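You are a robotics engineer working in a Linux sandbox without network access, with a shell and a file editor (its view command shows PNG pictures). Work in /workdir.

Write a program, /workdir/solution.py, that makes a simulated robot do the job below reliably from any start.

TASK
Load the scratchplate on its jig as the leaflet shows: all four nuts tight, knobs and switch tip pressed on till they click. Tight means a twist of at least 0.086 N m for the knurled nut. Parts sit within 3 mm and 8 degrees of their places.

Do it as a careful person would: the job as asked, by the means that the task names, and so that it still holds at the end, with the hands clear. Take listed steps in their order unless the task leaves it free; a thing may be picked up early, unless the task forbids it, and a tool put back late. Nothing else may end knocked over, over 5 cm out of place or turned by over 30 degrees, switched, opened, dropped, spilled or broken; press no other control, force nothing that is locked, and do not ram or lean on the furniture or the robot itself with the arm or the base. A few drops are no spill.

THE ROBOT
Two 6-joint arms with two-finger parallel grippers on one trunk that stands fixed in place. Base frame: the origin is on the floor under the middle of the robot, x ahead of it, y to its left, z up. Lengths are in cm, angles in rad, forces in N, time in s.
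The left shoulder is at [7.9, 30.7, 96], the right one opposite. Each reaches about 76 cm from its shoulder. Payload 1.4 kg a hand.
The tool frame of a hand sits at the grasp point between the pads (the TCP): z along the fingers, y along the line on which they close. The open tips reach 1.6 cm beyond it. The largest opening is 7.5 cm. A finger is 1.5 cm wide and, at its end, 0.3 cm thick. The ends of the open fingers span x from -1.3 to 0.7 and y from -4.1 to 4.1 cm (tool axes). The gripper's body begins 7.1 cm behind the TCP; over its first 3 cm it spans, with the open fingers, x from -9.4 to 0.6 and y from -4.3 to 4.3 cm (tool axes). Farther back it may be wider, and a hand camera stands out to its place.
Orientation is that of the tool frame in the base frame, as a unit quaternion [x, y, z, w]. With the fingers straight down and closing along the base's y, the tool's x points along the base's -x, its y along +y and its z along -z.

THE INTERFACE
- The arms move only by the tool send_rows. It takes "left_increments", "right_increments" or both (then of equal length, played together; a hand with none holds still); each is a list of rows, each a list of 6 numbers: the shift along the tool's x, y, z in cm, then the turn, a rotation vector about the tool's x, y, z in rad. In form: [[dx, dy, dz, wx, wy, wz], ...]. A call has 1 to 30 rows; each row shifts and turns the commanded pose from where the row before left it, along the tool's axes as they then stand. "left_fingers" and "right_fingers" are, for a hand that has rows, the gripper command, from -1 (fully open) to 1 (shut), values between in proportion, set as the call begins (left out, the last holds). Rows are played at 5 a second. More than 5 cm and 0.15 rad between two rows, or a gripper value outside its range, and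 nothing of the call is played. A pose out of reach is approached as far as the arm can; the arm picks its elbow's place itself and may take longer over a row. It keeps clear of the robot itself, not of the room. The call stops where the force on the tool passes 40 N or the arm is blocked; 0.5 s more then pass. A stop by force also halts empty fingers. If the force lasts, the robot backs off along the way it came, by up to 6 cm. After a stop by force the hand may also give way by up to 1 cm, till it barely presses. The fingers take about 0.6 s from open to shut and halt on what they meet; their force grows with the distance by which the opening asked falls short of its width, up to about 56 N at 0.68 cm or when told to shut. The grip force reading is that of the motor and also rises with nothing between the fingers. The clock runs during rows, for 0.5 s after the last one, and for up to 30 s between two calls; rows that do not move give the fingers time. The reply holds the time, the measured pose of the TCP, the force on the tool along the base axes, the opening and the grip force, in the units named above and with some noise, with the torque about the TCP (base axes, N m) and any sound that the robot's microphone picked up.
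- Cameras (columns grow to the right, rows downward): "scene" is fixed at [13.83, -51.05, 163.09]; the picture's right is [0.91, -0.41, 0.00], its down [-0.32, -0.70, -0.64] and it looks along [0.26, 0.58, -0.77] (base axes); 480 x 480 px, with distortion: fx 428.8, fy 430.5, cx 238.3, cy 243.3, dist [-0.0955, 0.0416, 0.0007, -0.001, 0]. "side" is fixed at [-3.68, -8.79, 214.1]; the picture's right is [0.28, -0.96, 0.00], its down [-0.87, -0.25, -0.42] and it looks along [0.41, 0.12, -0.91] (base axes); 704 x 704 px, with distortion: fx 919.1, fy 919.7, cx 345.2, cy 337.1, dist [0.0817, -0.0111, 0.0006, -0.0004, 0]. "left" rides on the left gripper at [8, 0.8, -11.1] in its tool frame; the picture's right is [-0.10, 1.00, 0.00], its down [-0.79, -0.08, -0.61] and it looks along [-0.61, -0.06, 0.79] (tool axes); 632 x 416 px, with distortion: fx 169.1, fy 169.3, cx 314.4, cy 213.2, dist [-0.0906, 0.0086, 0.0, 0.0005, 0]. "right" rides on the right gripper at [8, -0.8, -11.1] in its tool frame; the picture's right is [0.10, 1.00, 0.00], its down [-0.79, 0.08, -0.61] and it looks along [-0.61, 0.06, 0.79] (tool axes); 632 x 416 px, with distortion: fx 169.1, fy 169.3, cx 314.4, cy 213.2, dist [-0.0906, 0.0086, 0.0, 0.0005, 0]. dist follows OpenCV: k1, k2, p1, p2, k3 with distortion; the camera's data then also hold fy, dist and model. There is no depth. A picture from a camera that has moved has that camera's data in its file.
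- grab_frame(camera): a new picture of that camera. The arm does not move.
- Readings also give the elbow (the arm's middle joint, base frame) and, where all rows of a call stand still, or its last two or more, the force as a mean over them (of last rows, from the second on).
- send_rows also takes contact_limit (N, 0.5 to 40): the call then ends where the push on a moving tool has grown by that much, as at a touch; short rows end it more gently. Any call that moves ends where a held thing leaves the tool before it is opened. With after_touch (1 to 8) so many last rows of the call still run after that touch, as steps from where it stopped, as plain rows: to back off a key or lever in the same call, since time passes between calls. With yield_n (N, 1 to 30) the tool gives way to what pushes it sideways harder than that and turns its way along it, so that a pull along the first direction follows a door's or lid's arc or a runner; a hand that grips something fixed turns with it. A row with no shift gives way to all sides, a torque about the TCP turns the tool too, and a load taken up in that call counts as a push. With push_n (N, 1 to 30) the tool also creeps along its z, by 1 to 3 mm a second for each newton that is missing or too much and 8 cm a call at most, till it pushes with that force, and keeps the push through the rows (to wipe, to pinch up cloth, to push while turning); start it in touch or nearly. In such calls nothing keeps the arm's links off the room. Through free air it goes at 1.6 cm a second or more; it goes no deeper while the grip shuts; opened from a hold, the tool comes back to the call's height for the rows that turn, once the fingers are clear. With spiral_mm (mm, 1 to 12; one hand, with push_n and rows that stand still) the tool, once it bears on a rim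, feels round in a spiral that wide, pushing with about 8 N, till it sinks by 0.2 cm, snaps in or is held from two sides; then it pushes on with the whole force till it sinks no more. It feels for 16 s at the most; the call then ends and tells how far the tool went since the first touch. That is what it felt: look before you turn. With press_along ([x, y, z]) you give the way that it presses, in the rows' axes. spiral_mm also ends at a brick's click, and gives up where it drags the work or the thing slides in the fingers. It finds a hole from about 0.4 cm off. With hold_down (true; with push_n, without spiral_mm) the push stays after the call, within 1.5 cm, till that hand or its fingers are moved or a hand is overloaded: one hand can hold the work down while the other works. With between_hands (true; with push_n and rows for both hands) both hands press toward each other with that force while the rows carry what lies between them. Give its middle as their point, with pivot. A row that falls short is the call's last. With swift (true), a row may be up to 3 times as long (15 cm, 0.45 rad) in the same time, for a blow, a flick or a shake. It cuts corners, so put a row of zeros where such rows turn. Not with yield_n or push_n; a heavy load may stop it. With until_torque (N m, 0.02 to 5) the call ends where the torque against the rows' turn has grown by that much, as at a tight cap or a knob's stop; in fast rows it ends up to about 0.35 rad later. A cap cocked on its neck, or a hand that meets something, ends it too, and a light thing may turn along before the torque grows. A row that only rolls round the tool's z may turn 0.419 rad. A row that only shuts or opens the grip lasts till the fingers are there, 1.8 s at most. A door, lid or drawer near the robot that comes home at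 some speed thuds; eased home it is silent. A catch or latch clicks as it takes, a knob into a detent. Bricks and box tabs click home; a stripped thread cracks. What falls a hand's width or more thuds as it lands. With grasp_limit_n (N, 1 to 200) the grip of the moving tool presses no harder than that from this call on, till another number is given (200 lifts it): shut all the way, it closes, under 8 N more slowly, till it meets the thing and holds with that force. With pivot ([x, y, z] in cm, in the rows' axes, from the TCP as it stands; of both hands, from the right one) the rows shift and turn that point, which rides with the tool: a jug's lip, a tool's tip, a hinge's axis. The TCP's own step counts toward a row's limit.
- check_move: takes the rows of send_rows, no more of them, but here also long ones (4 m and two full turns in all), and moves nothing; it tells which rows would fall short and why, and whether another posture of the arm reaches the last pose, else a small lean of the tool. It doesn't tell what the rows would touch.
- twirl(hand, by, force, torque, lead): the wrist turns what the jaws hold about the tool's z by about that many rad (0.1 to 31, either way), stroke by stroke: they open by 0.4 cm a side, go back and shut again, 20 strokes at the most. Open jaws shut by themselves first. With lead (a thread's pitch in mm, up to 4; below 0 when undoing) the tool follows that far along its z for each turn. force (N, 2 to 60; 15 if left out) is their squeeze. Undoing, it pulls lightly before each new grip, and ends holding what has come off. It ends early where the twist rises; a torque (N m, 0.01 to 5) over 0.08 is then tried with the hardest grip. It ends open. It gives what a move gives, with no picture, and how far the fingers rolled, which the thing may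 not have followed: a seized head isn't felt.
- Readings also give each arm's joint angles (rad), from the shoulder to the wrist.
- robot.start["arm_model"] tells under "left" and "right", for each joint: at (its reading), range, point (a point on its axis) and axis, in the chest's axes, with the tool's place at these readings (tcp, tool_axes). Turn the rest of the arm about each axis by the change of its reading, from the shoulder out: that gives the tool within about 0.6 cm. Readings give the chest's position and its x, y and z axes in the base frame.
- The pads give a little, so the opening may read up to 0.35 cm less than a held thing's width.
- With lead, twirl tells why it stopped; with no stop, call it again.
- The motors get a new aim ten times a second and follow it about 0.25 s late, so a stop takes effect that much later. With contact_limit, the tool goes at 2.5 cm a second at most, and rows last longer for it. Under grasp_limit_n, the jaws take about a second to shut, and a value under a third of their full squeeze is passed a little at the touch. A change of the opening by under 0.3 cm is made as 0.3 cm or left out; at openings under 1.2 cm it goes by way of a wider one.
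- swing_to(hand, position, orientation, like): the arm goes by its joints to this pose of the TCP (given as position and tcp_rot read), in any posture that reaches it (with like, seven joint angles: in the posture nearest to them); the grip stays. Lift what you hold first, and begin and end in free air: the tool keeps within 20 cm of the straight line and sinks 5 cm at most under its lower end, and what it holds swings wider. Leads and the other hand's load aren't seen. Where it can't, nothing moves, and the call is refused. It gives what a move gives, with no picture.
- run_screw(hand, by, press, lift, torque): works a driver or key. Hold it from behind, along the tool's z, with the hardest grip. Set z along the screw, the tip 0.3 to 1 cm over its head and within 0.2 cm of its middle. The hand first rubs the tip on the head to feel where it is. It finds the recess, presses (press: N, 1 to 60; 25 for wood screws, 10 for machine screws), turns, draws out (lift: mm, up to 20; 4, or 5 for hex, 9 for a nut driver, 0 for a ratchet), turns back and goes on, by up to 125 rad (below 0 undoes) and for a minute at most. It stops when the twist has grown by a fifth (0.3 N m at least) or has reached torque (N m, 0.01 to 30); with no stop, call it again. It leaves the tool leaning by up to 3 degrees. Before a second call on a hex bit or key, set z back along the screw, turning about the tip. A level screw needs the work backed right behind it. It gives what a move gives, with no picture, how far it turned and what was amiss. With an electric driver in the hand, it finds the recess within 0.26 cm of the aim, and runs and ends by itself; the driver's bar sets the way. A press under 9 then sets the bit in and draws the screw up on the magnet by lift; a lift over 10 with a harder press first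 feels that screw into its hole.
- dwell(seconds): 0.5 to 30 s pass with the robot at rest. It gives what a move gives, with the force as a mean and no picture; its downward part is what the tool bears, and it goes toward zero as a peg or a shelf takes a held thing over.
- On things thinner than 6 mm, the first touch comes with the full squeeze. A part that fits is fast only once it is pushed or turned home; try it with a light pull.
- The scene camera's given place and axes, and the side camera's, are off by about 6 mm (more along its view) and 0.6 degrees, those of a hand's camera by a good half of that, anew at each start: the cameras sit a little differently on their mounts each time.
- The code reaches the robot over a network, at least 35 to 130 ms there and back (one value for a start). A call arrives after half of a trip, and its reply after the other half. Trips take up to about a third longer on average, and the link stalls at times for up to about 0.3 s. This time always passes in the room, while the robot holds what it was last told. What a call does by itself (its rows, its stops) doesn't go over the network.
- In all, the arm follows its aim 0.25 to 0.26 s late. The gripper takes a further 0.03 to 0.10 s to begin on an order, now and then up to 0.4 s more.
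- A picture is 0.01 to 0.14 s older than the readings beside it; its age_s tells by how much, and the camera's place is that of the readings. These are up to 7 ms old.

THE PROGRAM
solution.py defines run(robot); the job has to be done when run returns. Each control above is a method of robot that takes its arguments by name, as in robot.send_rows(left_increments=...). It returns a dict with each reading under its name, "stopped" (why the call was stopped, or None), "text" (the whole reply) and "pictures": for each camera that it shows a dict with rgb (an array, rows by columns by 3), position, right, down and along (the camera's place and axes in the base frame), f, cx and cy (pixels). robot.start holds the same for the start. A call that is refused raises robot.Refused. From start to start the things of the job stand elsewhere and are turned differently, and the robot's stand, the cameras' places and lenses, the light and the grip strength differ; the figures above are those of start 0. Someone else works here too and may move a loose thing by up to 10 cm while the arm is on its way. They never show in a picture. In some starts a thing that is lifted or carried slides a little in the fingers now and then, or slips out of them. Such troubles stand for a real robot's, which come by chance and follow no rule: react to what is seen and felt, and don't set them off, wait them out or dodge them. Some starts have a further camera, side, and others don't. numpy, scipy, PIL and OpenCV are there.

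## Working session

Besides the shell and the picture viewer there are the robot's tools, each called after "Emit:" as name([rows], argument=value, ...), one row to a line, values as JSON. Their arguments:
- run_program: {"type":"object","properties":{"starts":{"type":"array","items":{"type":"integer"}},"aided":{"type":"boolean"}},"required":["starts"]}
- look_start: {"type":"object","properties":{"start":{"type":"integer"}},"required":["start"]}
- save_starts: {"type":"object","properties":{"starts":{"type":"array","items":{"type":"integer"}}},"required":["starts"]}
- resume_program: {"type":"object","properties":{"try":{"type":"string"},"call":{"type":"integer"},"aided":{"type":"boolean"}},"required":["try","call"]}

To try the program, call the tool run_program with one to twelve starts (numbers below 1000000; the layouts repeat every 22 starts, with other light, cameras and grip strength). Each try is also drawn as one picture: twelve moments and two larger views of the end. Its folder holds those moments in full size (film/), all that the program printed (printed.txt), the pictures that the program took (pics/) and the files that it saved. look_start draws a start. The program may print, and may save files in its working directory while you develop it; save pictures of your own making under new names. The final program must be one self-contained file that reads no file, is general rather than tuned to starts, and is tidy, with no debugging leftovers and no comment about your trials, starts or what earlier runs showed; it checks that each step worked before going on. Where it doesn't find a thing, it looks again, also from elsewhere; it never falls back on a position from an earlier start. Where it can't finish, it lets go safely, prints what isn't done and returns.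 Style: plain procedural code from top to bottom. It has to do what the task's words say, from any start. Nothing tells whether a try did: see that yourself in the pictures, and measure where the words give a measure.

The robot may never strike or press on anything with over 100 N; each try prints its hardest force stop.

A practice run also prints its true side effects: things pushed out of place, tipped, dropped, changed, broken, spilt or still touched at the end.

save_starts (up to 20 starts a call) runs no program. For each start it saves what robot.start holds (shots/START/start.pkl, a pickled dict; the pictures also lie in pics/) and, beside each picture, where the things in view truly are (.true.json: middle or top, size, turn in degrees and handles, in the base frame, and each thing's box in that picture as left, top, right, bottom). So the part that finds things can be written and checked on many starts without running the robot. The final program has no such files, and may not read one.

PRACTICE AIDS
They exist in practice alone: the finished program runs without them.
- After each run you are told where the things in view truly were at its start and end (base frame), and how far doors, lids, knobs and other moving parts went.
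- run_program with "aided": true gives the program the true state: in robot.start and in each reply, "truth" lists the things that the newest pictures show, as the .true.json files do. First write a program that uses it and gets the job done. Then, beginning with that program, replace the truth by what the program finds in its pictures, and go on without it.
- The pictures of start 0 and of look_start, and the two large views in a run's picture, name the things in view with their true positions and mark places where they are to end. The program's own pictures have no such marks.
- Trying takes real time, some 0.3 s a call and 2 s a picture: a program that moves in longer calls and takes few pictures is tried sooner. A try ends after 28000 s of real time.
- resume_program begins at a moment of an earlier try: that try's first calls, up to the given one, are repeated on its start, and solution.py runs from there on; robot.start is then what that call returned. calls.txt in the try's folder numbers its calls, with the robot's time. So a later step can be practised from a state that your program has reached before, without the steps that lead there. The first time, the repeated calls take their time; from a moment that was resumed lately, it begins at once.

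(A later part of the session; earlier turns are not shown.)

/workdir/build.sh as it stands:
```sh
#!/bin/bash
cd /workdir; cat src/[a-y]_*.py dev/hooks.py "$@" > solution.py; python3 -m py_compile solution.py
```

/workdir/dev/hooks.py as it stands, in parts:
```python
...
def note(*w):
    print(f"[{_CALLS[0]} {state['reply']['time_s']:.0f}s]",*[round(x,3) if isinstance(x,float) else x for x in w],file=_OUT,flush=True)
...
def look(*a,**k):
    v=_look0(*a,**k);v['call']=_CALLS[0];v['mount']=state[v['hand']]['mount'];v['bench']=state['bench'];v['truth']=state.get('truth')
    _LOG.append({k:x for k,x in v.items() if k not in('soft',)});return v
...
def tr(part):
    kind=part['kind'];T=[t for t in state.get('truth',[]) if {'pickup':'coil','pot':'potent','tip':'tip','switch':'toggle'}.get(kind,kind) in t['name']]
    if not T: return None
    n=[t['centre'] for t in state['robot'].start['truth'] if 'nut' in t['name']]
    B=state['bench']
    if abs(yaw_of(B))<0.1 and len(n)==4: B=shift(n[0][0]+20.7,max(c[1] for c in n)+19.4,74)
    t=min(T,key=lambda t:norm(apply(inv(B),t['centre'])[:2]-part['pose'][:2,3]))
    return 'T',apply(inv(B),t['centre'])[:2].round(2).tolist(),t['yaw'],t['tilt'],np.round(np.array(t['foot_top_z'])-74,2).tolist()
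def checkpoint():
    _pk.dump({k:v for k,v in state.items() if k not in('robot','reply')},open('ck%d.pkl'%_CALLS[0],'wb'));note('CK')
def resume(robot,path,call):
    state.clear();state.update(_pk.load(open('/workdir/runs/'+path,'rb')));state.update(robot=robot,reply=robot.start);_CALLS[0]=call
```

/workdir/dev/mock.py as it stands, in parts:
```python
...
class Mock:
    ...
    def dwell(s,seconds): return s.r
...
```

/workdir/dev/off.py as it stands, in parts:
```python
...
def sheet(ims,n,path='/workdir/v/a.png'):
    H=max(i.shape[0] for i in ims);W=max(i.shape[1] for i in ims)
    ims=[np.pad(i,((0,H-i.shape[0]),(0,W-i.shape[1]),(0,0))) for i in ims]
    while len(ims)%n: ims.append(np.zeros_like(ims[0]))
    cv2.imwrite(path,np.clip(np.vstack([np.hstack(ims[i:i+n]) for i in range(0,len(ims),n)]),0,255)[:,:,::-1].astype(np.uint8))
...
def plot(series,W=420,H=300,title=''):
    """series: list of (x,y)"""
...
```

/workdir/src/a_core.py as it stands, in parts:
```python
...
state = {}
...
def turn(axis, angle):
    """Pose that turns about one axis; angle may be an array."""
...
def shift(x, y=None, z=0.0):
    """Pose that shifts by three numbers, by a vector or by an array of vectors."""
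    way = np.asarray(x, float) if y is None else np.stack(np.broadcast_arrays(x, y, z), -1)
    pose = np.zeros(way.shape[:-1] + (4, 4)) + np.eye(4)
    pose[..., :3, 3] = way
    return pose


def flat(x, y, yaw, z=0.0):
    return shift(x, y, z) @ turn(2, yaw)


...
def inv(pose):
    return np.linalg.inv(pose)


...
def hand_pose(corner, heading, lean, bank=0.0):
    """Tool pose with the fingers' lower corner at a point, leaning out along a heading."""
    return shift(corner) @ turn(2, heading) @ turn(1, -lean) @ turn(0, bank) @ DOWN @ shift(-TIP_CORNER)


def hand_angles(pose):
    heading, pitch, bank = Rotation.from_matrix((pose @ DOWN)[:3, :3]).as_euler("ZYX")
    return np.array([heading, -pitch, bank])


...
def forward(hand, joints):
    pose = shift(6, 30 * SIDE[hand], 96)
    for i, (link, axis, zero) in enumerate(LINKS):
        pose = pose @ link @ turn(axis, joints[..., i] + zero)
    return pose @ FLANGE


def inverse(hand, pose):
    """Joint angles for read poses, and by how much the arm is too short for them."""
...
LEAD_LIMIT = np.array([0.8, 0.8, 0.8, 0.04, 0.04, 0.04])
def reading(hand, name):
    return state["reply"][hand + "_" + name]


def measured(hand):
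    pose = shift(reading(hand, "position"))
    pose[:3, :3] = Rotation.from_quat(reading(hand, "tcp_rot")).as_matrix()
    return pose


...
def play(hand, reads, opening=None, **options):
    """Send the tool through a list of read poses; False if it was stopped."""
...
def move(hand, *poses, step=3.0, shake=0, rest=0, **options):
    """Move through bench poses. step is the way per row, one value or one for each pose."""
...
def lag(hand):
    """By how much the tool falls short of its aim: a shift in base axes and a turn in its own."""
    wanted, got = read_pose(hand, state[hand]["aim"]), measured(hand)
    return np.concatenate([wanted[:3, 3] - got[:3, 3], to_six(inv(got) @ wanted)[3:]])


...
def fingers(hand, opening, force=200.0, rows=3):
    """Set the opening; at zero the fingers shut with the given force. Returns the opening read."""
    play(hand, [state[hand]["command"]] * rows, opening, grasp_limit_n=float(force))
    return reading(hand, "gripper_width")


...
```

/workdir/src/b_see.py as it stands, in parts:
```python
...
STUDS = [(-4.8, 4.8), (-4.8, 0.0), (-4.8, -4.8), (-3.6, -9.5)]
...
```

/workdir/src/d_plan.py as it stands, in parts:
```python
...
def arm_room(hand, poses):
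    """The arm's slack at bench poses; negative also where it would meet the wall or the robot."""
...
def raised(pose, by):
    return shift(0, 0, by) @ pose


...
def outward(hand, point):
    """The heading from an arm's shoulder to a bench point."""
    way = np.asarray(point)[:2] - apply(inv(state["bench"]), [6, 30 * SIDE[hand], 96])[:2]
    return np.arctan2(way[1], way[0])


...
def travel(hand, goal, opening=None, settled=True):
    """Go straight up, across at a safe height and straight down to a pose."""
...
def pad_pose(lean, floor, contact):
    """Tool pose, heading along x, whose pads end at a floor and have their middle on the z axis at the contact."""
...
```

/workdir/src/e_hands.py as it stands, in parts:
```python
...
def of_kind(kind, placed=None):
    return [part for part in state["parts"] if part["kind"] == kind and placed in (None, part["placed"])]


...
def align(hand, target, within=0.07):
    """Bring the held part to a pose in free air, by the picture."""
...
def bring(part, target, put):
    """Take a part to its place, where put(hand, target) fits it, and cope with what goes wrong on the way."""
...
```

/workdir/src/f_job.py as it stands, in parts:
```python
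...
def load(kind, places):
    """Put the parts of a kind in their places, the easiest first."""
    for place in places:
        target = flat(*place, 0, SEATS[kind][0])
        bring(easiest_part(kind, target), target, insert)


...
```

View /workdir/v/a.png

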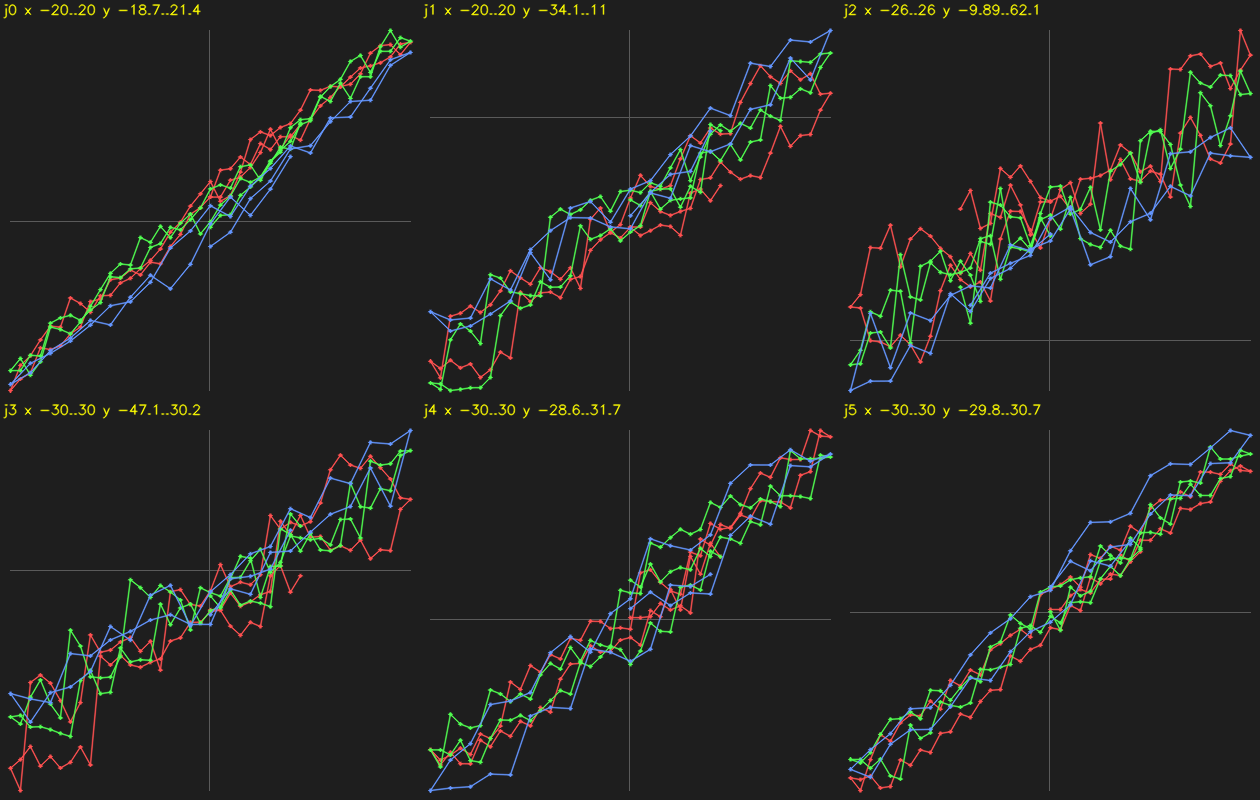

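```bash
cd /workdir && cat > /tmp/a.py <<'E'
exec(open('/workdir/dev/off.py').read())
D=pickle.load(open('runs/012_start35/D.pkl','rb'))
J=np.array([d[0] for d in D]);M=np.array([d[1] for d in D]);Q=np.array([inverse('left',d[1])[0] for d in D]);R=np.array([d[2] for d in D])[:,[0,1,3,4,5,6]]*[-1,1,1,1,1,1]-[0,0,0,0,np.pi/2,0]
print((Q-R).std(0)*1000,(Q-R).mean(0)*1000)
C=forward('left',J);E=(M-C)[:,:3,3]
ims=[]
for k in (1,2,3):
    ims.append(plot([(np.arange(b-a),(R[a:b,k]-J[a:b,k])*1000) for a,b in ((0,90),(90,180),(180,225))],420,400,'j%d'%k))
for k in range(3):
    ims.append(plot([(np.arange(b-a),E[a:b,k]) for a,b in ((0,90),(90,180),(180,225))],420,400,'xyz'[k]))
sheet(ims,3)
E
python3 /tmp/a.py
```

```text
[0.703 0.992 1.849 1.769 1.118 0.958] [ 0.011  0.032 -0.13   0.225  0.176  0.055]
```

View /workdir/v/a.png

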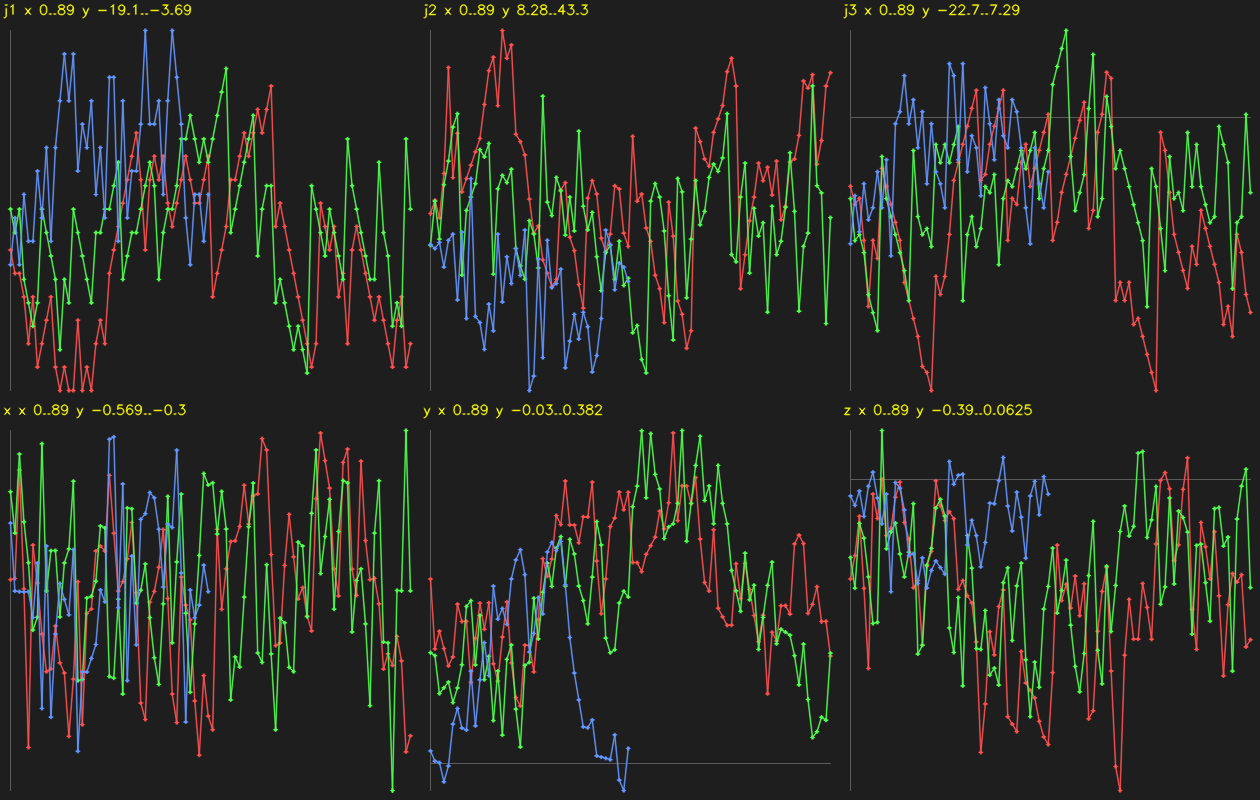

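```bash
cd /workdir && cat > /tmp/a.py <<'E'
exec(open('/workdir/dev/off.py').read())
D=pickle.load(open('runs/012_start35/D.pkl','rb'))
J=np.array([d[0] for d in D]);M=np.array([d[1] for d in D]);R=np.array([d[2] for d in D])[:,[0,1,3,4,5,6]]*[-1,1,1,1,1,1]-[0,0,0,0,np.pi/2,0]
F=np.array([d[3] for d in D])
for i in list(range(20,45))+list(range(112,130)): print(i,np.round((R[i]-R[i-1])*1000).astype(int),np.round((M[i]-M[i-1])[:3,3]*100).astype(int),F[i])
E
python3 /tmp/a.py
```

```text
20 [ 2  2 -2  0  0  0] [ 0  7 -6] [-3.8 -0.7  0.3]
21 [ 0 -2  0  0  0  0] [ 0 -1  1] [0.8 0.4 0.5]
22 [-2  2 -3  2  0  0] [ 6 -8  4] [-3.6  0.4 -0.1]
23 [ 0  0 -2  3 -5  0] [ -4 -11   2] [ 3.2 -0.1 -1.1]
24 [0 0 2 0 0 0] [-4 -2 -6] [-4.5  0.4  1. ]
25 [ 0  0 -2  0  0  0] [ 1 -1  4] [-2.3 -0.2  0.1]
26 [-2  0  0  0 -3 -5] [  2 -10   1] [0.3 0.4 0.3]
27 [0 0 0 0 1 1] [ 3 -6  2] [-2.9  0.9  0.5]
28 [-1  0  2  0  0  0] [-5 -3 -2] [ 5.8  0.4 -0.7]
29 [ 0 -3 10 -9 -7 -1] [ -8  -9 -11] [-6.   1.7 -0.1]
30 [ 0 -4  2 -1  0  0] [-1 -3  9] [-4.8  0.5 -0.6]
31 [-2  2 -4  1 -1 -4] [  9 -13  12] [-2.6  0.1 -0.9]
32 [-2  0  0  0  0  0] [ 1 -8  0] [-3.2  0.7  0.7]
33 [-2 -2 -2  0 -4 -3] [  2 -10   9] [-1.2 -0.1  0.1]
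34 [ 0  0 -1  0  2  0] [ 3 -5  5] [-1.5  0.7  0. ]
35 [  0  -3  12 -14  -9  -2] [ -5  -8 -13] [ 7.9  0.5 -0.2]
36 [ 0 -2  3  2  2  0] [-7 -4  2] [ 5.4 -0.4 -0.9]
37 [-3  0  0 -2  0 -5] [ -2 -17   2] [ 4.  -0.1 -1.7]
38 [-2  0 -3  2  0  0] [ 11 -14  13] [ 3.8  0.  -0.4]
39 [-2  0  0  0  2  0] [-2 -4 -1] [-1.  -0.1 -0.3]
40 [  2  -2   3  -5 -11  -2] [-1 -2  2] [ 4.7 -0.1 -1. ]
41 [ 0 -2  6  0  0  0] [-6 -7  2] [ 5.4  0.4 -0.2]
42 [-2 -1  1  0  2 -7] [-4 -5  0] [10.4 -0.2 -1.6]
43 [-1  0 -3  0 -2  2] [  6 -10   1] [-0.1 -0.6 -0.9]
44 [-2  0  0  0  2  0] [-3 -6  2] [ 1.4  0.5 -1.9]
112 [-1 -1  7 -3 -2  0] [-11  -7 -12] [2.6 0.3 1.1]
113 [0 0 0 0 0 0] [ 0  0 -1] [ 3.2 -0.1 -0.4]
114 [-2  0 -2  0  2  2] [  6 -12   9] [-3.8  0.6 -1.9]
115 [  2  -6  18 -16  -7  -5] [-7 -2 -9] [-6.7  0.1 -1.3]
116 [-2  0 -9  4  0  0] [14 -4 21] [-4.   0.2 -1. ]
117 [-2  0  0  0  0  0] [  0 -10  -2] [-3.4  0.4  0.4]
118 [-2 -1  5 -4  0 -6] [-7 -3 -8] [ 1.9 -0.1 -1.4]
119 [ 0  0  0  0 -2  0] [ 1 -6  2] [-0.5  0.  -1.3]
120 [-3  0 -3  2  2  0] [  2 -13   7] [-3.7  1.3 -2.1]
121 [ 0  0  5 -2 -2 -5] [-4 -2 -6] [ 2.4  0.2 -0.8]
122 [-2 -2 -2  0  0  0] [-3 -9  3] [ 0.1  0.  -0.9]
123 [ 0 -5 11 -9 -5 -2] [ -2 -11   0] [-7.5  2.  -0.3]
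124 [-2  1 -6  4  0  0] [ 6 -9 15] [-2.7  0.1 -0.8]
125 [-1  0 -1  0  0  2] [  8 -10   4] [-4.7  0.3 -0.1]
126 [ 0 -1  3 -2  0 -5] [-11  -2  -7] [-5.5  1.2 -0.9]
127 [ 0  0 -3  0  0  0] [ 6 -1  9] [-2.4  0.2 -0.4]
128 [-2  1 -2  0  0  0] [  5 -10   5] [-3.6  0.8 -0.4]
129 [-2 -1  5 -3 -9 -4] [ -9 -18 -10] [3.8 0.2 0.2]
```

```bash
cd /workdir && cat > dev/e7.py <<'E'
def main(robot):
    resume(robot,'011_start35/state.pkl',381)
    h='left';arm=state[h]
    for corner,lean in (((2.5,2,7),0.7),((-4.8,0,8),0.45)):
        arm['lead']=np.zeros(6)
        travel(h,hand_pose(corner,0,lean),settled=False);move(h,arm['aim'],shake=6)
        def P(): return (measured(h)-arm['command'])[:3,3]*100
        def rep(name,f,n=12):
            X=[]
            for k in range(n): f(k);X.append(P())
            note(name,'\n',np.round(np.array(X).T).astype(int))
        def dw(k): state['reply']=robot.dwell(seconds=0.5)
        rep('dwell',dw)
        rep('zero',lambda k:play(h,[arm['command']]))
        rep('zero5',lambda k:play(h,[arm['command']]*5))
        rep('shake',lambda k:move(h,arm['aim'],shake=6))
        rep('dwell',dw)
        rep('down.05',lambda k:move(h,raised(arm['aim'],-0.05)))
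        rep('up.05 rest3',lambda k:move(h,raised(arm['aim'],0.05),rest=3))
        rep('updown .3',lambda k:move(h,raised(arm['aim'],0.3*(-1)**k)))
        rep('updown .3 slow',lambda k:move(h,raised(arm['aim'],0.3*(-1)**k),step=0.05))
        rep('down from 1',lambda k:move(h,raised(arm['aim'],1),arm['aim'],step=0.5))
E
./build.sh dev/e7.py
```

```text
(no output)
```

Emit:
resume_program(try="011_start35", call=381, aided=true)

```text
start 35: the program ran to its end; ended at 1006 s after 244 calls; force stops 0; side effects: none; picture: runs/013_start35/film.png
truly, at the start (base frame, cm): single-coil pickup middle [52.6, 36.7, 75.0], turned 174.0 degrees; pickup cap middle [43.4, 37.0, 74.9], turned -143.0 degrees; single-coil pickup middle [50.4, 12.3, 75.0], turned -89.0 degrees; pickup cap middle [49.8, 28.4, 74.9], turned 91.0 degrees; single-coil pickup middle [47.5, 22.1, 75.0], turned 60.0 degrees; pickup cap middle [41.9, 11.0, 74.9], turned -24.0 degrees; toggle switch middle [50.3, 3.9, 76.5], turned 32.0 degrees; potentiometer middle [40.0, 2.9, 75.8], turned 4.0 degrees; potentiometer middle [51.5, -8.7, 75.8], turned 7.0 degrees; output jack middle [54.1, -20.0, 75.5], turned -134.0 degrees; tortoiseshell scratchplate middle [66.6, -7.7, 75.3], turned -88.0 degrees; knurled nut middle [44.1, 3.6, 75.5], turned -90.0 degrees; knurled nut middle [44.1, -0.2, 75.5], turned -90.0 degrees; knurled nut middle [44.1, -4.0, 75.5], turned -90.0 degrees; knurled nut middle [44.1, -7.8, 75.5], turned -90.0 degrees; dome knob middle [39.7, -9.5, 74.9], turned -79.0 degrees
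truly, at the end (base frame, cm): single-coil pickup middle [67.2, 25.0, 77.2], turned 90.0 degrees; pickup cap middle [67.2, 19.4, 77.4], turned 90.0 degrees; single-coil pickup middle [67.3, 30.5, 77.2], turned -90.0 degrees; pickup cap middle [67.2, 30.5, 77.4], turned 91.0 degrees; single-coil pickup middle [67.2, 19.3, 77.2], turned 90.0 degrees; pickup cap middle [67.2, 24.9, 77.4], turned 90.0 degrees; toggle switch middle [59.9, 27.8, 77.5], turned 89.0 degrees; potentiometer middle [59.6, 23.0, 77.9], turned -89.0 degrees; potentiometer middle [59.5, 18.1, 77.9], turned -90.0 degrees; output jack middle [61.1, 13.5, 76.9], turned -90.0 degrees; tortoiseshell scratchplate middle [64.7, 23.2, 77.7], turned -90.0 degrees; knurled nut middle [44.1, 3.6, 75.5], turned -90.0 degrees; knurled nut middle [44.1, -0.2, 75.5], turned -90.0 degrees; knurled nut middle [44.1, -4.0, 75.5], turned -90.0 degrees; knurled nut middle [44.1, -7.8, 75.5], turned -90.0 degrees; dome knob middle [39.7, -9.5, 74.9], turned -79.0 degrees
```

```bash
cd /workdir; cat runs/013_start35/out.txt | cut -c1-200
```

```text
[395 709s] dwell 
 [[-45 -44 -44 -44 -44 -44 -44 -43 -43 -43 -43 -43]
 [ 20  20  20  20  20  20  19  19  19  19  19  19]
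 [-18 -18 -17 -17 -17 -17 -16 -16 -16 -16 -16 -16]]
[407 718s] zero 
 [[-43 -43 -43 -43 -43 -43 -43 -43 -43 -43 -42 -42]
 [ 19  19  19  19  19  19  19  19  19  19  19  19]
 [-16 -16 -15 -15 -15 -15 -15 -15 -15 -15 -15 -15]]
[419 737s] zero5 
 [[-42 -42 -42 -42 -42 -42 -42 -42 -42 -42 -42 -42]
 [ 19  19  19  19  19  19  19  19  19  18  18  18]
 [-15 -15 -15 -15 -15 -15 -15 -15 -15 -15 -15 -15]]
[431 762s] shake 
 [[-41 -37 -34 -44 -37 -34 -31 -30 -41 -29 -41 -36]
 [ 22  24  23  28  23  28  30  26  30  32  32  38]
 [-20 -19 -10 -21  -8  -9  -6  -4 -26  -9 -26 -19]]
[443 775s] dwell 
 [[-35 -35 -35 -34 -34 -34 -34 -34 -34 -33 -33 -33]
 [ 38  38  38  38  38  38  38  38  38  38  38  38]
 [-19 -19 -18 -18 -18 -17 -17 -17 -17 -17 -17 -17]]
[455 784s] down.05 
 [[-43 -44 -44 -44 -40 -33 -41 -42 -43 -43 -42 -42]
 [ 28  27  27  27  34  29  31  31  31  23  30  30]
 [-26 -22 -18 -13 -12  -4 -10  -9  -5  -4  -2   3]]
[467 801s] up.05 rest3 
 [[-42 -42 -38 -34 -34 -22 -22 -42 -41 -41 -39 -37]
 [ 30  30  22  33  33  35  35  36  31  31  25  28]
 [ -3  -9  -9 -11 -16  -5 -10 -30 -34 -38 -36 -30]]
[479 810s] updown .3 
 [[-36 -31 -33 -34 -43 -51 -38 -40 -31 -33 -28 -28]
 [ 34  32  35  37  32  38  39  39  34  37  37  39]
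 [-39 -10 -29  -6 -35 -27 -27  -9 -18  -3 -10  -1]]
[491 833s] updown .3 slow 
 [[-26 -37 -32 -35 -38 -48 -26 -45 -31 -42 -28 -48]
 [ 36  39  34  30  34  35  39  34  33  32  42  43]
 [-23 -15 -25  -3 -16 -17 -16 -16 -24 -15 -20 -27]]
[503 850s] down from 1 
 [[-40 -38 -43 -39 -49 -38 -31 -38 -25 -34 -29 -35]
 [ 30  39  34  31  30  35  40  31  28  28  31  39]
 [ -2  -5  -5  -2  -6   6   6   3   3   1   7   0]]
[517 866s] dwell 
 [[-33 -34 -34 -34 -34 -35 -35 -35 -35 -35 -35 -35]
 [ 28  28  28  28  28  28  28  27  27  27  27  27]
 [ -6  -6  -6  -7  -7  -7  -7  -8  -8  -8  -8  -8]]
[529 875s] zero 
 [[-35 -36 -36 -36 -36 -36 -36 -36 -36 -36 -36 -36]
 [ 27  27  27  27  27  27  27  27  27  27  27  27]
 [ -8  -9  -9  -9  -9  -9  -9  -9  -9  -9  -9  -9]]
[541 893s] zero5 
 [[-36 -36 -36 -36 -36 -36 -36 -36 -36 -36 -36 -36]
 [ 27  27  27  27  27  27  27  27  27  27  27  27]
 [ -9  -9  -9 -10 -10 -10 -10 -10 -10 -10 -10 -10]]
[553 919s] shake 
 [[-46 -35 -24 -40 -34 -40 -41 -49 -36 -38 -43 -28]
 [ 32  35  28  36  32  35  42  33  38  39  40  43]
 [-33 -16  -2 -30 -20 -32 -26 -32 -19 -29 -34 -23]]
[565 932s] dwell 
 [[-28 -27 -27 -27 -27 -27 -27 -27 -27 -26 -26 -26]
 [ 43  43  43  43  43  43  43  43  42  42  42  42]
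 [-22 -22 -22 -22 -23 -23 -23 -23 -23 -23 -23 -23]]
[577 941s] down.05 
 [[-26 -26 -26 -34 -35 -35 -44 -45 -43 -43 -37 -37]
 [ 42  42  42  50  43  45  46  47  42  42  37  37]
 [-18 -13  -8 -22 -22 -26 -29 -25 -22 -17 -13  -8]]
[589 957s] up.05 rest3 
 [[-37 -38 -42 -38 -37 -37 -37 -37 -35 -40 -40 -41]
 [ 37  37  39  34  34  35  40  40  38  46  46  46]
 [-14 -19 -27 -26 -30 -33 -37 -41 -35 -39 -39 -45]]
[601 966s] updown .3 
 [[-39 -45 -38 -42 -46 -43 -29 -37 -30 -30 -28 -37]
 [ 47  50  41  45  47  47  42  43  43  45  45  45]
 [-51 -36 -48 -32 -53 -30 -32 -28 -31 -13 -29 -28]]
[613 990s] updown .3 slow 
 [[-38 -45 -42 -41 -32 -38 -26 -46 -33 -50 -39 -37]
 [ 48  50  46  42  46  46  49  45  45  41  46  41]
 [-39 -26 -42 -25 -25 -20 -30 -30 -30 -32 -40 -18]]
[625 1006s] down from 1 
 [[-42 -47 -28 -35 -39 -40 -46 -43 -34 -37 -32 -55]
 [ 34  47  44  44  42  37  40  43  47  46  46  45]
 [-19 -23 -14 -14 -14 -19 -19 -16 -11 -21 -19 -29]]
[625 1006s] real 278.78
```

```bash
cd /workdir && cat > dev/e8.py <<'E'
def stroke_pose(stud,heading,lean,floor):
    return flat(*stud,heading)@pad_pose(lean,floor,floor+0.25)
def put_nut(h,target):
    part=state[h]['held'];stud=target[:2,3]
    top=6.2 if stud[1]>-9 else 4.7
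    hover=shift(0,0,top-target[2,3])@target
    travel(h,raised(hover,0.8)@inv(part['grip']));align(h,hover);note('hover',tr(part),hand_angles(state[h]['aim']))
    for z in np.arange(4.7,3.85,-0.2):
        move(h,shift(0,0,z-target[2,3])@target@inv(part['grip']),step=0.2)
        look(h,steady=False);note(z,part['pose'][:3,3],lag(h)[:3],tr(part))
    move(h,raised(state[h]['aim'],0.15))
    lean=hand_angles(state[h]['aim'])[1];h0=hand_angles(state[h]['aim'])[0]
    about=shift(*stud)
    for k in range(4):
        P=about@turn(2,-0.2)@inv(about)@state[h]['aim']
        if arm_room(h,P[None])[0]<0.03: break
        move(h,P);look(h,steady=False);note('turn',hand_angles(P),part['pose'][:3,3],lag(h),tr(part))
    fingers(h,2.2);state[h]['held']=None;look(h,steady=False);note('open',tr(part))
    out=outward(h,stud)
    for lean in np.arange(0.3,0.9,0.05):
        if arm_room(h,np.array([stroke_pose(stud,out+a,lean,3.9) for a in (-0.7,0,0.7)])).min()>0.08: break
    note('lean',lean)
    for k in range(16):
        move(h,stroke_pose(stud,out+0.7,lean,3.95));l0=lag(h)
        w=fingers(h,0,8)
        move(h,*[stroke_pose(stud,out+a,lean,3.95) for a in np.linspace(0.7,-0.7,13)[1:]])
        l1=lag(h);tq=reading(h,'wrist_torque');w1=reading(h,'gripper_width');f=reading(h,'finger_force')
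        fingers(h,2.3);look(h,steady=False);note('stroke',k,l0[:3],w,w1,f,l1,tq,tr(part))
    move(h,raised(state[h]['aim'],3));look(h)
    return True
def main(robot):
    resume(robot,'011_start35/state.pkl',381)
    LEAD_LIMIT[:3]=2
    nuts=sorted(of_kind('nut'),key=lambda p:-p['pose'][1,3])
    bring(nuts[0],flat(*STUDS[1],0,4.3),put_nut)
    checkpoint()
    bring(nuts[1],flat(*STUDS[3],0,4.45),put_nut)
E
./build.sh dev/e8.py
```

```text
(no output)
```

Emit:
resume_program(try="011_start35", call=381, aided=true)

```text
start 35: the program ran to its end; ended at 1181 s after 296 calls; force stops 0; side effects: none; picture: runs/014_start35/film.png
truly, at the start (base frame, cm): single-coil pickup middle [52.6, 36.7, 75.0], turned 174.0 degrees; pickup cap middle [43.4, 37.0, 74.9], turned -143.0 degrees; single-coil pickup middle [50.4, 12.3, 75.0], turned -89.0 degrees; pickup cap middle [49.8, 28.4, 74.9], turned 91.0 degrees; single-coil pickup middle [47.5, 22.1, 75.0], turned 60.0 degrees; pickup cap middle [41.9, 11.0, 74.9], turned -24.0 degrees; toggle switch middle [50.3, 3.9, 76.5], turned 32.0 degrees; potentiometer middle [40.0, 2.9, 75.8], turned 4.0 degrees; potentiometer middle [51.5, -8.7, 75.8], turned 7.0 degrees; output jack middle [54.1, -20.0, 75.5], turned -134.0 degrees; tortoiseshell scratchplate middle [66.6, -7.7, 75.3], turned -88.0 degrees; knurled nut middle [44.1, 3.6, 75.5], turned -90.0 degrees; knurled nut middle [44.1, -0.2, 75.5], turned -90.0 degrees; knurled nut middle [44.1, -4.0, 75.5], turned -90.0 degrees; knurled nut middle [44.1, -7.8, 75.5], turned -90.0 degrees; dome knob middle [39.7, -9.5, 74.9], turned -79.0 degrees
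truly, at the end (base frame, cm): single-coil pickup middle [67.3, 25.0, 77.2], turned 90.0 degrees; pickup cap middle [67.2, 19.4, 77.4], turned 90.0 degrees; single-coil pickup middle [67.3, 30.6, 77.2], turned -90.0 degrees; pickup cap middle [67.3, 30.6, 77.4], turned 90.0 degrees; single-coil pickup middle [67.3, 19.4, 77.2], turned 90.0 degrees; pickup cap middle [67.2, 25.0, 77.4], turned 90.0 degrees; toggle switch middle [59.9, 27.8, 77.5], turned 89.0 degrees; potentiometer middle [59.6, 23.0, 77.9], turned -90.0 degrees; potentiometer middle [59.6, 18.2, 77.9], turned -90.0 degrees; output jack middle [61.1, 13.5, 76.9], turned -92.0 degrees; tortoiseshell scratchplate middle [64.8, 23.3, 77.7], turned -90.0 degrees; knurled nut middle [59.9, 23.0, 78.3], turned -143.0 degrees; knurled nut middle [61.1, 13.5, 78.3], turned -179.0 degrees; knurled nut middle [44.1, -4.0, 75.5], turned -90.0 degrees; knurled nut middle [59.9, 23.0, 78.7], turned 114.0 degrees; dome knob middle [39.7, -9.5, 74.9], turned -79.0 degrees
```

```bash
cd /workdir && cat runs/014_start35/out.txt | cut -c1-220
```

```text
[381 692s] plan nut left True -0.2
[384 698s] pick nut left [ 0.   0.4 -0. ] fit 0.438 0.517 [-0.356 -0.059  0.    -0.    -0.    -0.   ] (55, 58)
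[386 703s]   lag [-0.02  -0.002 -0.088 -0.003  0.003  0.01 ] width 1.5 1.52 29.2
[387 703s]   held 0.324 [-0.069 -0.001  0.111 -0.002  0.003  0.008] (55, 65)
[393 715s]   align [-0.132  0.029 -0.093  0.     0.005 -0.002] (97, 97)
[395 718s]   TEXT send_rows stopped in row 5 (left hand): the held thing left the tool; the commanded pose is now the measured one
[395 720s] left arm stopped: stopped in row 5 (left hand): the held thing left the tool; the commanded pose is now the measured one
[401 724s] plan nut left True -0.2
[405 734s] pick nut left [-1.571  0.4   -0.   ] fit 0.327 0.507 [-0.006  0.272 -0.    -0.     0.     0.   ] (0, 0)
[407 738s]   lag [ 0.021  0.028 -0.02  -0.004  0.001 -0.   ] width 0.0 1.52 17.5
[409 740s] plan nut left True -0.2
[413 747s] pick nut left [-1.571  0.4   -0.   ] fit 0.34 0.507 [-0.039  0.054  0.    -0.     0.    -0.   ] (0, 0)
[415 752s]   lag [-0.008  0.042 -0.091 -0.001  0.001 -0.001] width 0.0 1.52 11.2
[417 754s] plan nut left True -0.2
[421 761s] pick nut left [-1.571  0.4   -0.   ] fit 0.318 0.494 [ 0.047 -0.035 -0.    -0.     0.     0.   ] (0, 0)
[423 766s]   lag [ 0.109  0.098 -0.02   0.    -0.001 -0.001] width 0.0 1.52 11.1
[425 768s] plan nut left True -0.2
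[429 775s] pick nut left [-1.571  0.4   -0.   ] fit 0.342 0.69 [-0.103 -0.027 -0.     0.    -0.    -0.   ] (0, 0)
[431 780s]   lag [-0.026 -0.041 -0.06   0.003  0.002 -0.   ] width 0.0 1.52 11.7
[433 782s] plan nut left True -0.2
[437 789s] pick nut left [-1.309  0.4   -0.   ] fit 0.318 0.496 [-0.275 -0.739 -0.    -0.    -0.     0.   ] (0, 0)
[437 789s] plan nut left True -0.2
[439 792s] pick nut left [-1.047  0.4   -0.   ] fit 0.342 0.342 [ 0.092 -0.773 -0.    -0.    -0.    -0.   ] (0, 0)
[439 792s] plan nut left True -0.36
[442 798s] pick nut left [-1.833  0.6    0.   ] fit 0.483 0.223 [ 0.099  0.143  0.    -0.    -0.    -0.   ] (0, 0)
[444 802s]   lag [-0.078  0.077 -0.124  0.005  0.004 -0.006] width 1.44 1.52 28.4
[445 802s]   held 0.364 [ 0.088  0.002  0.081  0.004  0.003 -0.005] (0, 0)
[451 816s]   align [ 0.144 -0.07   0.169 -0.001 -0.005  0.006] (86, 86)
[454 820s]   align [ 0.014  0.033 -0.045  0.005  0.003  0.002] (85, 85)
[454 820s] hover ('T', [-5.0, 0.1], -59.0, 27, [5.8, 6.9]) [-1.053  0.603  0.008]
[457 824s] 4.7 [-4.747  0.034  5.074] [-0.036 -0.041 -0.381] ('T', [-4.9, 0.0], -56.0, 0, [4.3, 4.8])
[459 825s] 4.5 [-4.699 -0.005  5.051] [-0.079 -0.001 -0.561] ('T', [-4.8, 0.1], -59.0, 26, [4.7, 5.8])
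[461 826s] 4.3 [-4.614 -0.135  4.887] [-0.155  0.132 -0.603] ('T', [-4.8, 0.0], -57.0, 0, [4.3, 4.7])
[463 827s] 4.1 [-4.571 -0.196  4.719] [-0.209  0.189 -0.631] ('T', [-4.7, -0.1], -59.0, 6, [4.7, 5.3])
[465 828s] 3.9 [-4.554 -0.228  4.698] [-0.226  0.218 -0.81 ] ('T', [-4.7, -0.1], -59.0, 5, [4.7, 5.3])
[468 830s] turn [-1.253  0.603  0.008] [-4.608 -0.29   4.708] [-0.163  0.277 -0.674  0.014  0.018 -0.004] ('T', [-4.7, -0.2], -71.0, 4, [4.7, 5.3])
[470 831s] turn [-1.453  0.603  0.008] [-4.656 -0.329  4.711] [-0.118  0.304 -0.677  0.015  0.02  -0.001] ('T', [-4.8, -0.2], -82.0, 5, [4.7, 5.3])
[472 833s] open ('T', [-4.8, -0.2], -82.0, 0, [4.7, 5.2])
[472 833s] lean 0.3
[477 843s] stroke 0 [-0.086  0.191 -0.243] 1.5 1.5 10.3 [ 0.097 -0.042 -0.01   0.007 -0.006  0.007] [0.02, -0.07, 0.09] ('T', [-4.9, -0.1], -156.0, 0, [4.3, 4.7])
[482 852s] stroke 1 [0.061 0.152 0.015] 1.54 1.54 6.7 [-0.06   0.039 -0.093  0.012 -0.001 -0.   ] [0.02, 0.07, 0.07] ('T', [-4.9, -0.1], 135.0, 0, [4.3, 4.7])
[487 861s] stroke 2 [-0.095  0.2   -0.307] 1.54 1.54 11.0 [ 0.032  0.044 -0.084  0.008 -0.004  0.004] [0.03, -0.08, 0.07] ('T', [-4.9, -0.1], 63.0, 0, [4.3, 4.7])
[492 870s] stroke 3 [-0.112  0.128 -0.167] 1.54 1.57 7.9 [ 0.074  0.101 -0.055  0.009  0.004  0.002] [-0.05, -0.05, 0.05] ('T', [-4.9, -0.1], -4.0, 0, [4.2, 4.7])
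[497 880s] stroke 4 [ 0.005  0.011 -0.167] 1.54 1.54 7.1 [-0.028  0.049 -0.155  0.013  0.007  0.002] [0.04, -0.04, 0.06] ('T', [-4.9, -0.1], -80.0, 0, [4.2, 4.7])
[502 889s] stroke 5 [-0.045  0.135 -0.153] 1.5 1.5 9.7 [ 0.024  0.044 -0.141  0.011  0.007  0.005] [0.04, -0.02, 0.07] ('T', [-4.9, -0.1], -156.0, 0, [4.2, 4.7])
[507 898s] stroke 6 [-0.035  0.102 -0.246] 1.54 1.5 6.3 [-0.05   0.008 -0.254  0.007  0.01   0.   ] [0.05, 0.1, 0.09] ('T', [-4.9, -0.1], 131.0, 0, [4.2, 4.6])
[512 907s] stroke 7 [-0.114  0.135 -0.242] 1.54 1.54 6.9 [-0.019  0.005 -0.171  0.008 -0.006  0.004] [0.02, -0.08, 0.05] ('T', [-4.9, -0.1], 63.0, 0, [4.2, 4.6])
[517 916s] stroke 8 [ 0.102  0.084 -0.08 ] 1.54 1.54 11.9 [ 0.036  0.081 -0.238  0.011  0.003  0.002] [0.03, -0.06, 0.1] ('T', [-4.9, -0.1], -10.0, 0, [4.2, 4.6])
[522 925s] stroke 9 [ 0.004  0.145 -0.289] 1.54 1.57 7.5 [-0.033  0.027 -0.309  0.009  0.006  0.004] [0.07, 0.0, 0.04] ('T', [-4.9, -0.1], -77.0, 0, [4.1, 4.6])
[527 934s] stroke 10 [ 0.009  0.208 -0.263] 1.54 1.54 6.9 [ 0.013  0.062 -0.372  0.014  0.005  0.001] [0.05, 0.12, 0.07] ('T', [-4.9, -0.1], -156.0, 0, [4.1, 4.6])
[532 943s] stroke 11 [ 0.032  0.198 -0.355] 1.5 1.5 10.6 [ 0.1    0.013 -0.204  0.01  -0.002  0.002] [0.06, -0.03, 0.05] ('T', [-4.9, -0.1], 130.0, 0, [4.1, 4.6])
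[537 952s] stroke 12 [-0.032  0.21  -0.331] 1.5 1.5 11.7 [ 0.082  0.039 -0.319  0.01  -0.002  0.008] [0.05, 0.0, 0.08] ('T', [-4.9, -0.1], 60.0, 0, [4.1, 4.5])
[542 962s] stroke 13 [ 0.028  0.131 -0.31 ] 1.54 1.54 7.3 [ 0.084  0.015 -0.217  0.007  0.003  0.004] [0.0, -0.08, 0.07] ('T', [-4.9, -0.1], -7.0, 0, [4.1, 4.5])
[547 971s] stroke 14 [ 0.096  0.144 -0.377] 1.54 1.54 11.6 [ 0.07  -0.01  -0.334  0.009 -0.003  0.005] [0.01, -0.04, 0.0] ('T', [-4.9, -0.1], -80.0, 0, [4.1, 4.5])
[552 980s] stroke 15 [ 0.048  0.169 -0.363] 1.54 1.57 7.2 [ 0.074  0.005 -0.261  0.007 -0.002  0.005] [0.05, -0.06, 0.13] ('T', [-4.9, -0.1], -146.0, 0, [4.1, 4.5])
[555 982s] CK
[555 982s] plan nut left True -0.28
[559 992s] pick nut left [ 0.   0.5 -0. ] fit 0.449 0.428 [-0.414  0.006  0.     0.    -0.     0.   ] (75, 87)
[561 996s]   lag [-0.038  0.079 -0.051  0.001 -0.001 -0.001] width 1.5 1.52 29.1
[562 996s]   held 0.394 [ 0.022 -0.005  0.024 -0.001  0.    -0.002] (89, 101)
[567 1006s]   align [ 0.069  0.042  0.071  0.002  0.002 -0.   ] (77, 77)
[570 1011s]   align [-0.215  0.012 -0.243  0.004  0.005  0.001] (76, 76)
[573 1015s]   align [-0.198 -0.011 -0.182  0.003  0.005 -0.001] (76, 76)
[573 1015s] hover ('T', [-3.5, -9.5], -89.0, 4, [4.5, 5.0]) [-0.002  0.5    0.   ]
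[575 1016s] 4.7 [-3.762 -9.521  4.811] [ 0.145  0.031 -0.101] ('T', [-3.5, -9.5], -89.0, 4, [4.8, 5.3])
[577 1017s] 4.5 [-3.746 -9.519  4.634] [ 0.127  0.029 -0.125] ('T', [-3.5, -9.5], -89.0, 5, [4.6, 5.1])
[579 1018s] 4.3 [-3.769 -9.509  4.374] [ 0.155  0.018 -0.066] ('T', [-3.5, -9.5], -89.0, 5, [4.3, 4.9])
[581 1019s] 4.1 [-3.751 -9.518  4.372] [ 0.137  0.028 -0.263] ('T', [-3.5, -9.5], -89.0, 5, [4.3, 4.9])
[583 1020s] 3.9 [-3.738 -9.524  4.353] [ 0.125  0.034 -0.446] ('T', [-3.5, -9.5], -89.0, 5, [4.3, 4.9])
[586 1022s] turn [-0.202  0.5    0.   ] [-3.757 -9.443  4.394] [ 0.142 -0.059 -0.337 -0.001 -0.007  0.007] ('T', [-3.5, -9.6], -100.0, 5, [4.3, 4.9])
[588 1022s] turn [-0.402  0.5    0.   ] [-3.725 -9.398  4.412] [ 0.097 -0.115 -0.352 -0.006 -0.012  0.013] ('T', [-3.4, -9.6], -111.0, 6, [4.3, 4.9])
[590 1024s] turn [-0.602  0.5    0.   ] [-3.701 -9.38   4.429] [ 0.078 -0.129 -0.371 -0.005 -0.005  0.011] ('T', [-3.5, -9.6], -122.0, 6, [4.3, 4.9])
[592 1025s] turn [-0.802  0.5    0.   ] [-3.669 -9.357  4.408] [ 0.053 -0.163 -0.354 -0.006  0.002  0.017] ('T', [-3.5, -9.7], -134.0, 6, [4.3, 4.9])
[594 1026s] open ('T', [-3.6, -9.5], -133.0, 0, [4.3, 4.7])
[594 1026s] lean 0.45
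[599 1035s] stroke 0 [-0.381  0.009 -0.214] 1.47 1.47 11.1 [-0.379  0.161 -0.33  -0.004  0.024  0.004] [0.03, -0.02, 0.08] ('T', [-3.7, -9.5], 150.0, 0, [4.3, 4.7])
[602 1040s]   TEXT send_rows stopped in row 12 (left hand): the held thing left the tool; the commanded pose is now the measured one
[602 1044s] left arm stopped: stopped in row 12 (left hand): the held thing left the tool; the commanded pose is now the measured one
[604 1045s] stroke 1 [-0.419 -0.021 -0.149] 1.28 0.0 0.1 [-0. -0.  0.  0. -0.  0.] [0.0, 0.01, 0.0] ('T', [-3.7, -9.5], 97.0, 0, [4.3, 4.7])
[609 1055s] stroke 2 [-0.43  -0.161 -0.161] 1.47 1.47 10.0 [-0.285  0.108 -0.22  -0.013  0.023  0.009] [-0.06, -0.07, 0.05] ('T', [-3.7, -9.5], 18.0, 0, [4.3, 4.7])
[614 1064s] stroke 3 [-0.52  -0.171 -0.148] 1.47 1.47 11.0 [-0.531  0.23  -0.249 -0.008  0.025  0.   ] [0.0, -0.09, 0.12] ('T', [-3.7, -9.5], -60.0, 0, [4.2, 4.7])
[619 1073s] stroke 4 [-0.309 -0.085 -0.176] 1.54 1.5 4.1 [-0.174  0.198 -0.113 -0.009  0.016  0.005] [-0.02, -0.07, 0.07] ('T', [-3.7, -9.5], -130.0, 0, [4.2, 4.7])
[624 1082s] stroke 5 [-0.339 -0.117 -0.128] 1.47 1.47 10.1 [-0.245  0.201 -0.178 -0.011  0.017  0.011] [-0.02, 0.0, 0.09] ('T', [-3.7, -9.5], 155.0, 0, [4.2, 4.6])
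[629 1092s] stroke 6 [-0.328 -0.111 -0.153] 1.47 1.47 11.1 [-0.199  0.214 -0.182 -0.011  0.018  0.01 ] [-0.04, -0.04, 0.05] ('T', [-3.6, -9.6], 83.0, 0, [4.2, 4.6])
[634 1102s] stroke 7 [-0.391 -0.143 -0.13 ] 1.44 1.44 9.8 [-0.258  0.107 -0.112 -0.012  0.021  0.006] [-0.1, -0.06, 0.0] ('T', [-3.7, -9.5], 8.0, 0, [4.2, 4.6])
[639 1113s] stroke 8 [-0.474 -0.154 -0.15 ] 1.31 1.28 8.7 [-0.383  0.214 -0.261 -0.006  0.027  0.004] [0.01, 0.1, 0.08] ('T', [-3.7, -9.5], -72.0, 0, [4.2, 4.6])
[642 1117s]   TEXT send_rows stopped in row 6 (left hand): the held thing left the tool; the commanded pose is now the measured one
[642 1119s] left arm stopped: stopped in row 6 (left hand): the held thing left the tool; the commanded pose is now the measured one
[644 1121s] stroke 9 [-0.371 -0.201 -0.121] 1.38 0.0 0.1 [-0. -0.  0.  0.  0.  0.] [0.01, -0.04, -0.1] ('T', [-3.7, -9.5], -83.0, 0, [4.2, 4.6])
[649 1129s] stroke 10 [-0.239 -0.195 -0.074] 1.5 1.5 5.6 [-0.422  0.162 -0.124 -0.01   0.014  0.002] [-0.02, 0.02, -0.04] ('T', [-3.7, -9.5], -163.0, 0, [4.1, 4.6])
[654 1139s] stroke 11 [-0.315 -0.072 -0.138] 1.47 1.47 10.1 [-0.224  0.174 -0.109 -0.016  0.018  0.009] [-0.04, -0.05, 0.07] ('T', [-3.7, -9.5], 124.0, 0, [4.1, 4.6])
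[659 1149s] stroke 12 [-0.278 -0.116 -0.107] 1.47 1.47 11.3 [-0.22   0.159 -0.159 -0.016  0.017  0.007] [-0.03, -0.06, 0.05] ('T', [-3.7, -9.5], 48.0, 0, [4.1, 4.5])
[664 1159s] stroke 13 [-0.355 -0.125 -0.229] 1.44 1.47 10.7 [-0.268  0.192 -0.2   -0.015  0.019  0.01 ] [-0.05, 0.06, 0.06] ('T', [-3.7, -9.5], -29.0, 0, [4.1, 4.5])
[669 1169s] stroke 14 [-0.243 -0.039  0.003] 1.47 1.47 11.3 [-0.234  0.167 -0.168 -0.015  0.018  0.005] [-0.05, 0.03, 0.05] ('T', [-3.7, -9.5], -103.0, 0, [4.1, 4.5])
[674 1179s] stroke 15 [-0.163 -0.06  -0.081] 1.54 1.54 7.3 [-0.115  0.045 -0.042 -0.011  0.014  0.009] [-0.01, -0.05, 0.01] ('T', [-3.7, -9.5], -179.0, 0, [4.1, 4.5])
[677 1181s] real 720.667
```

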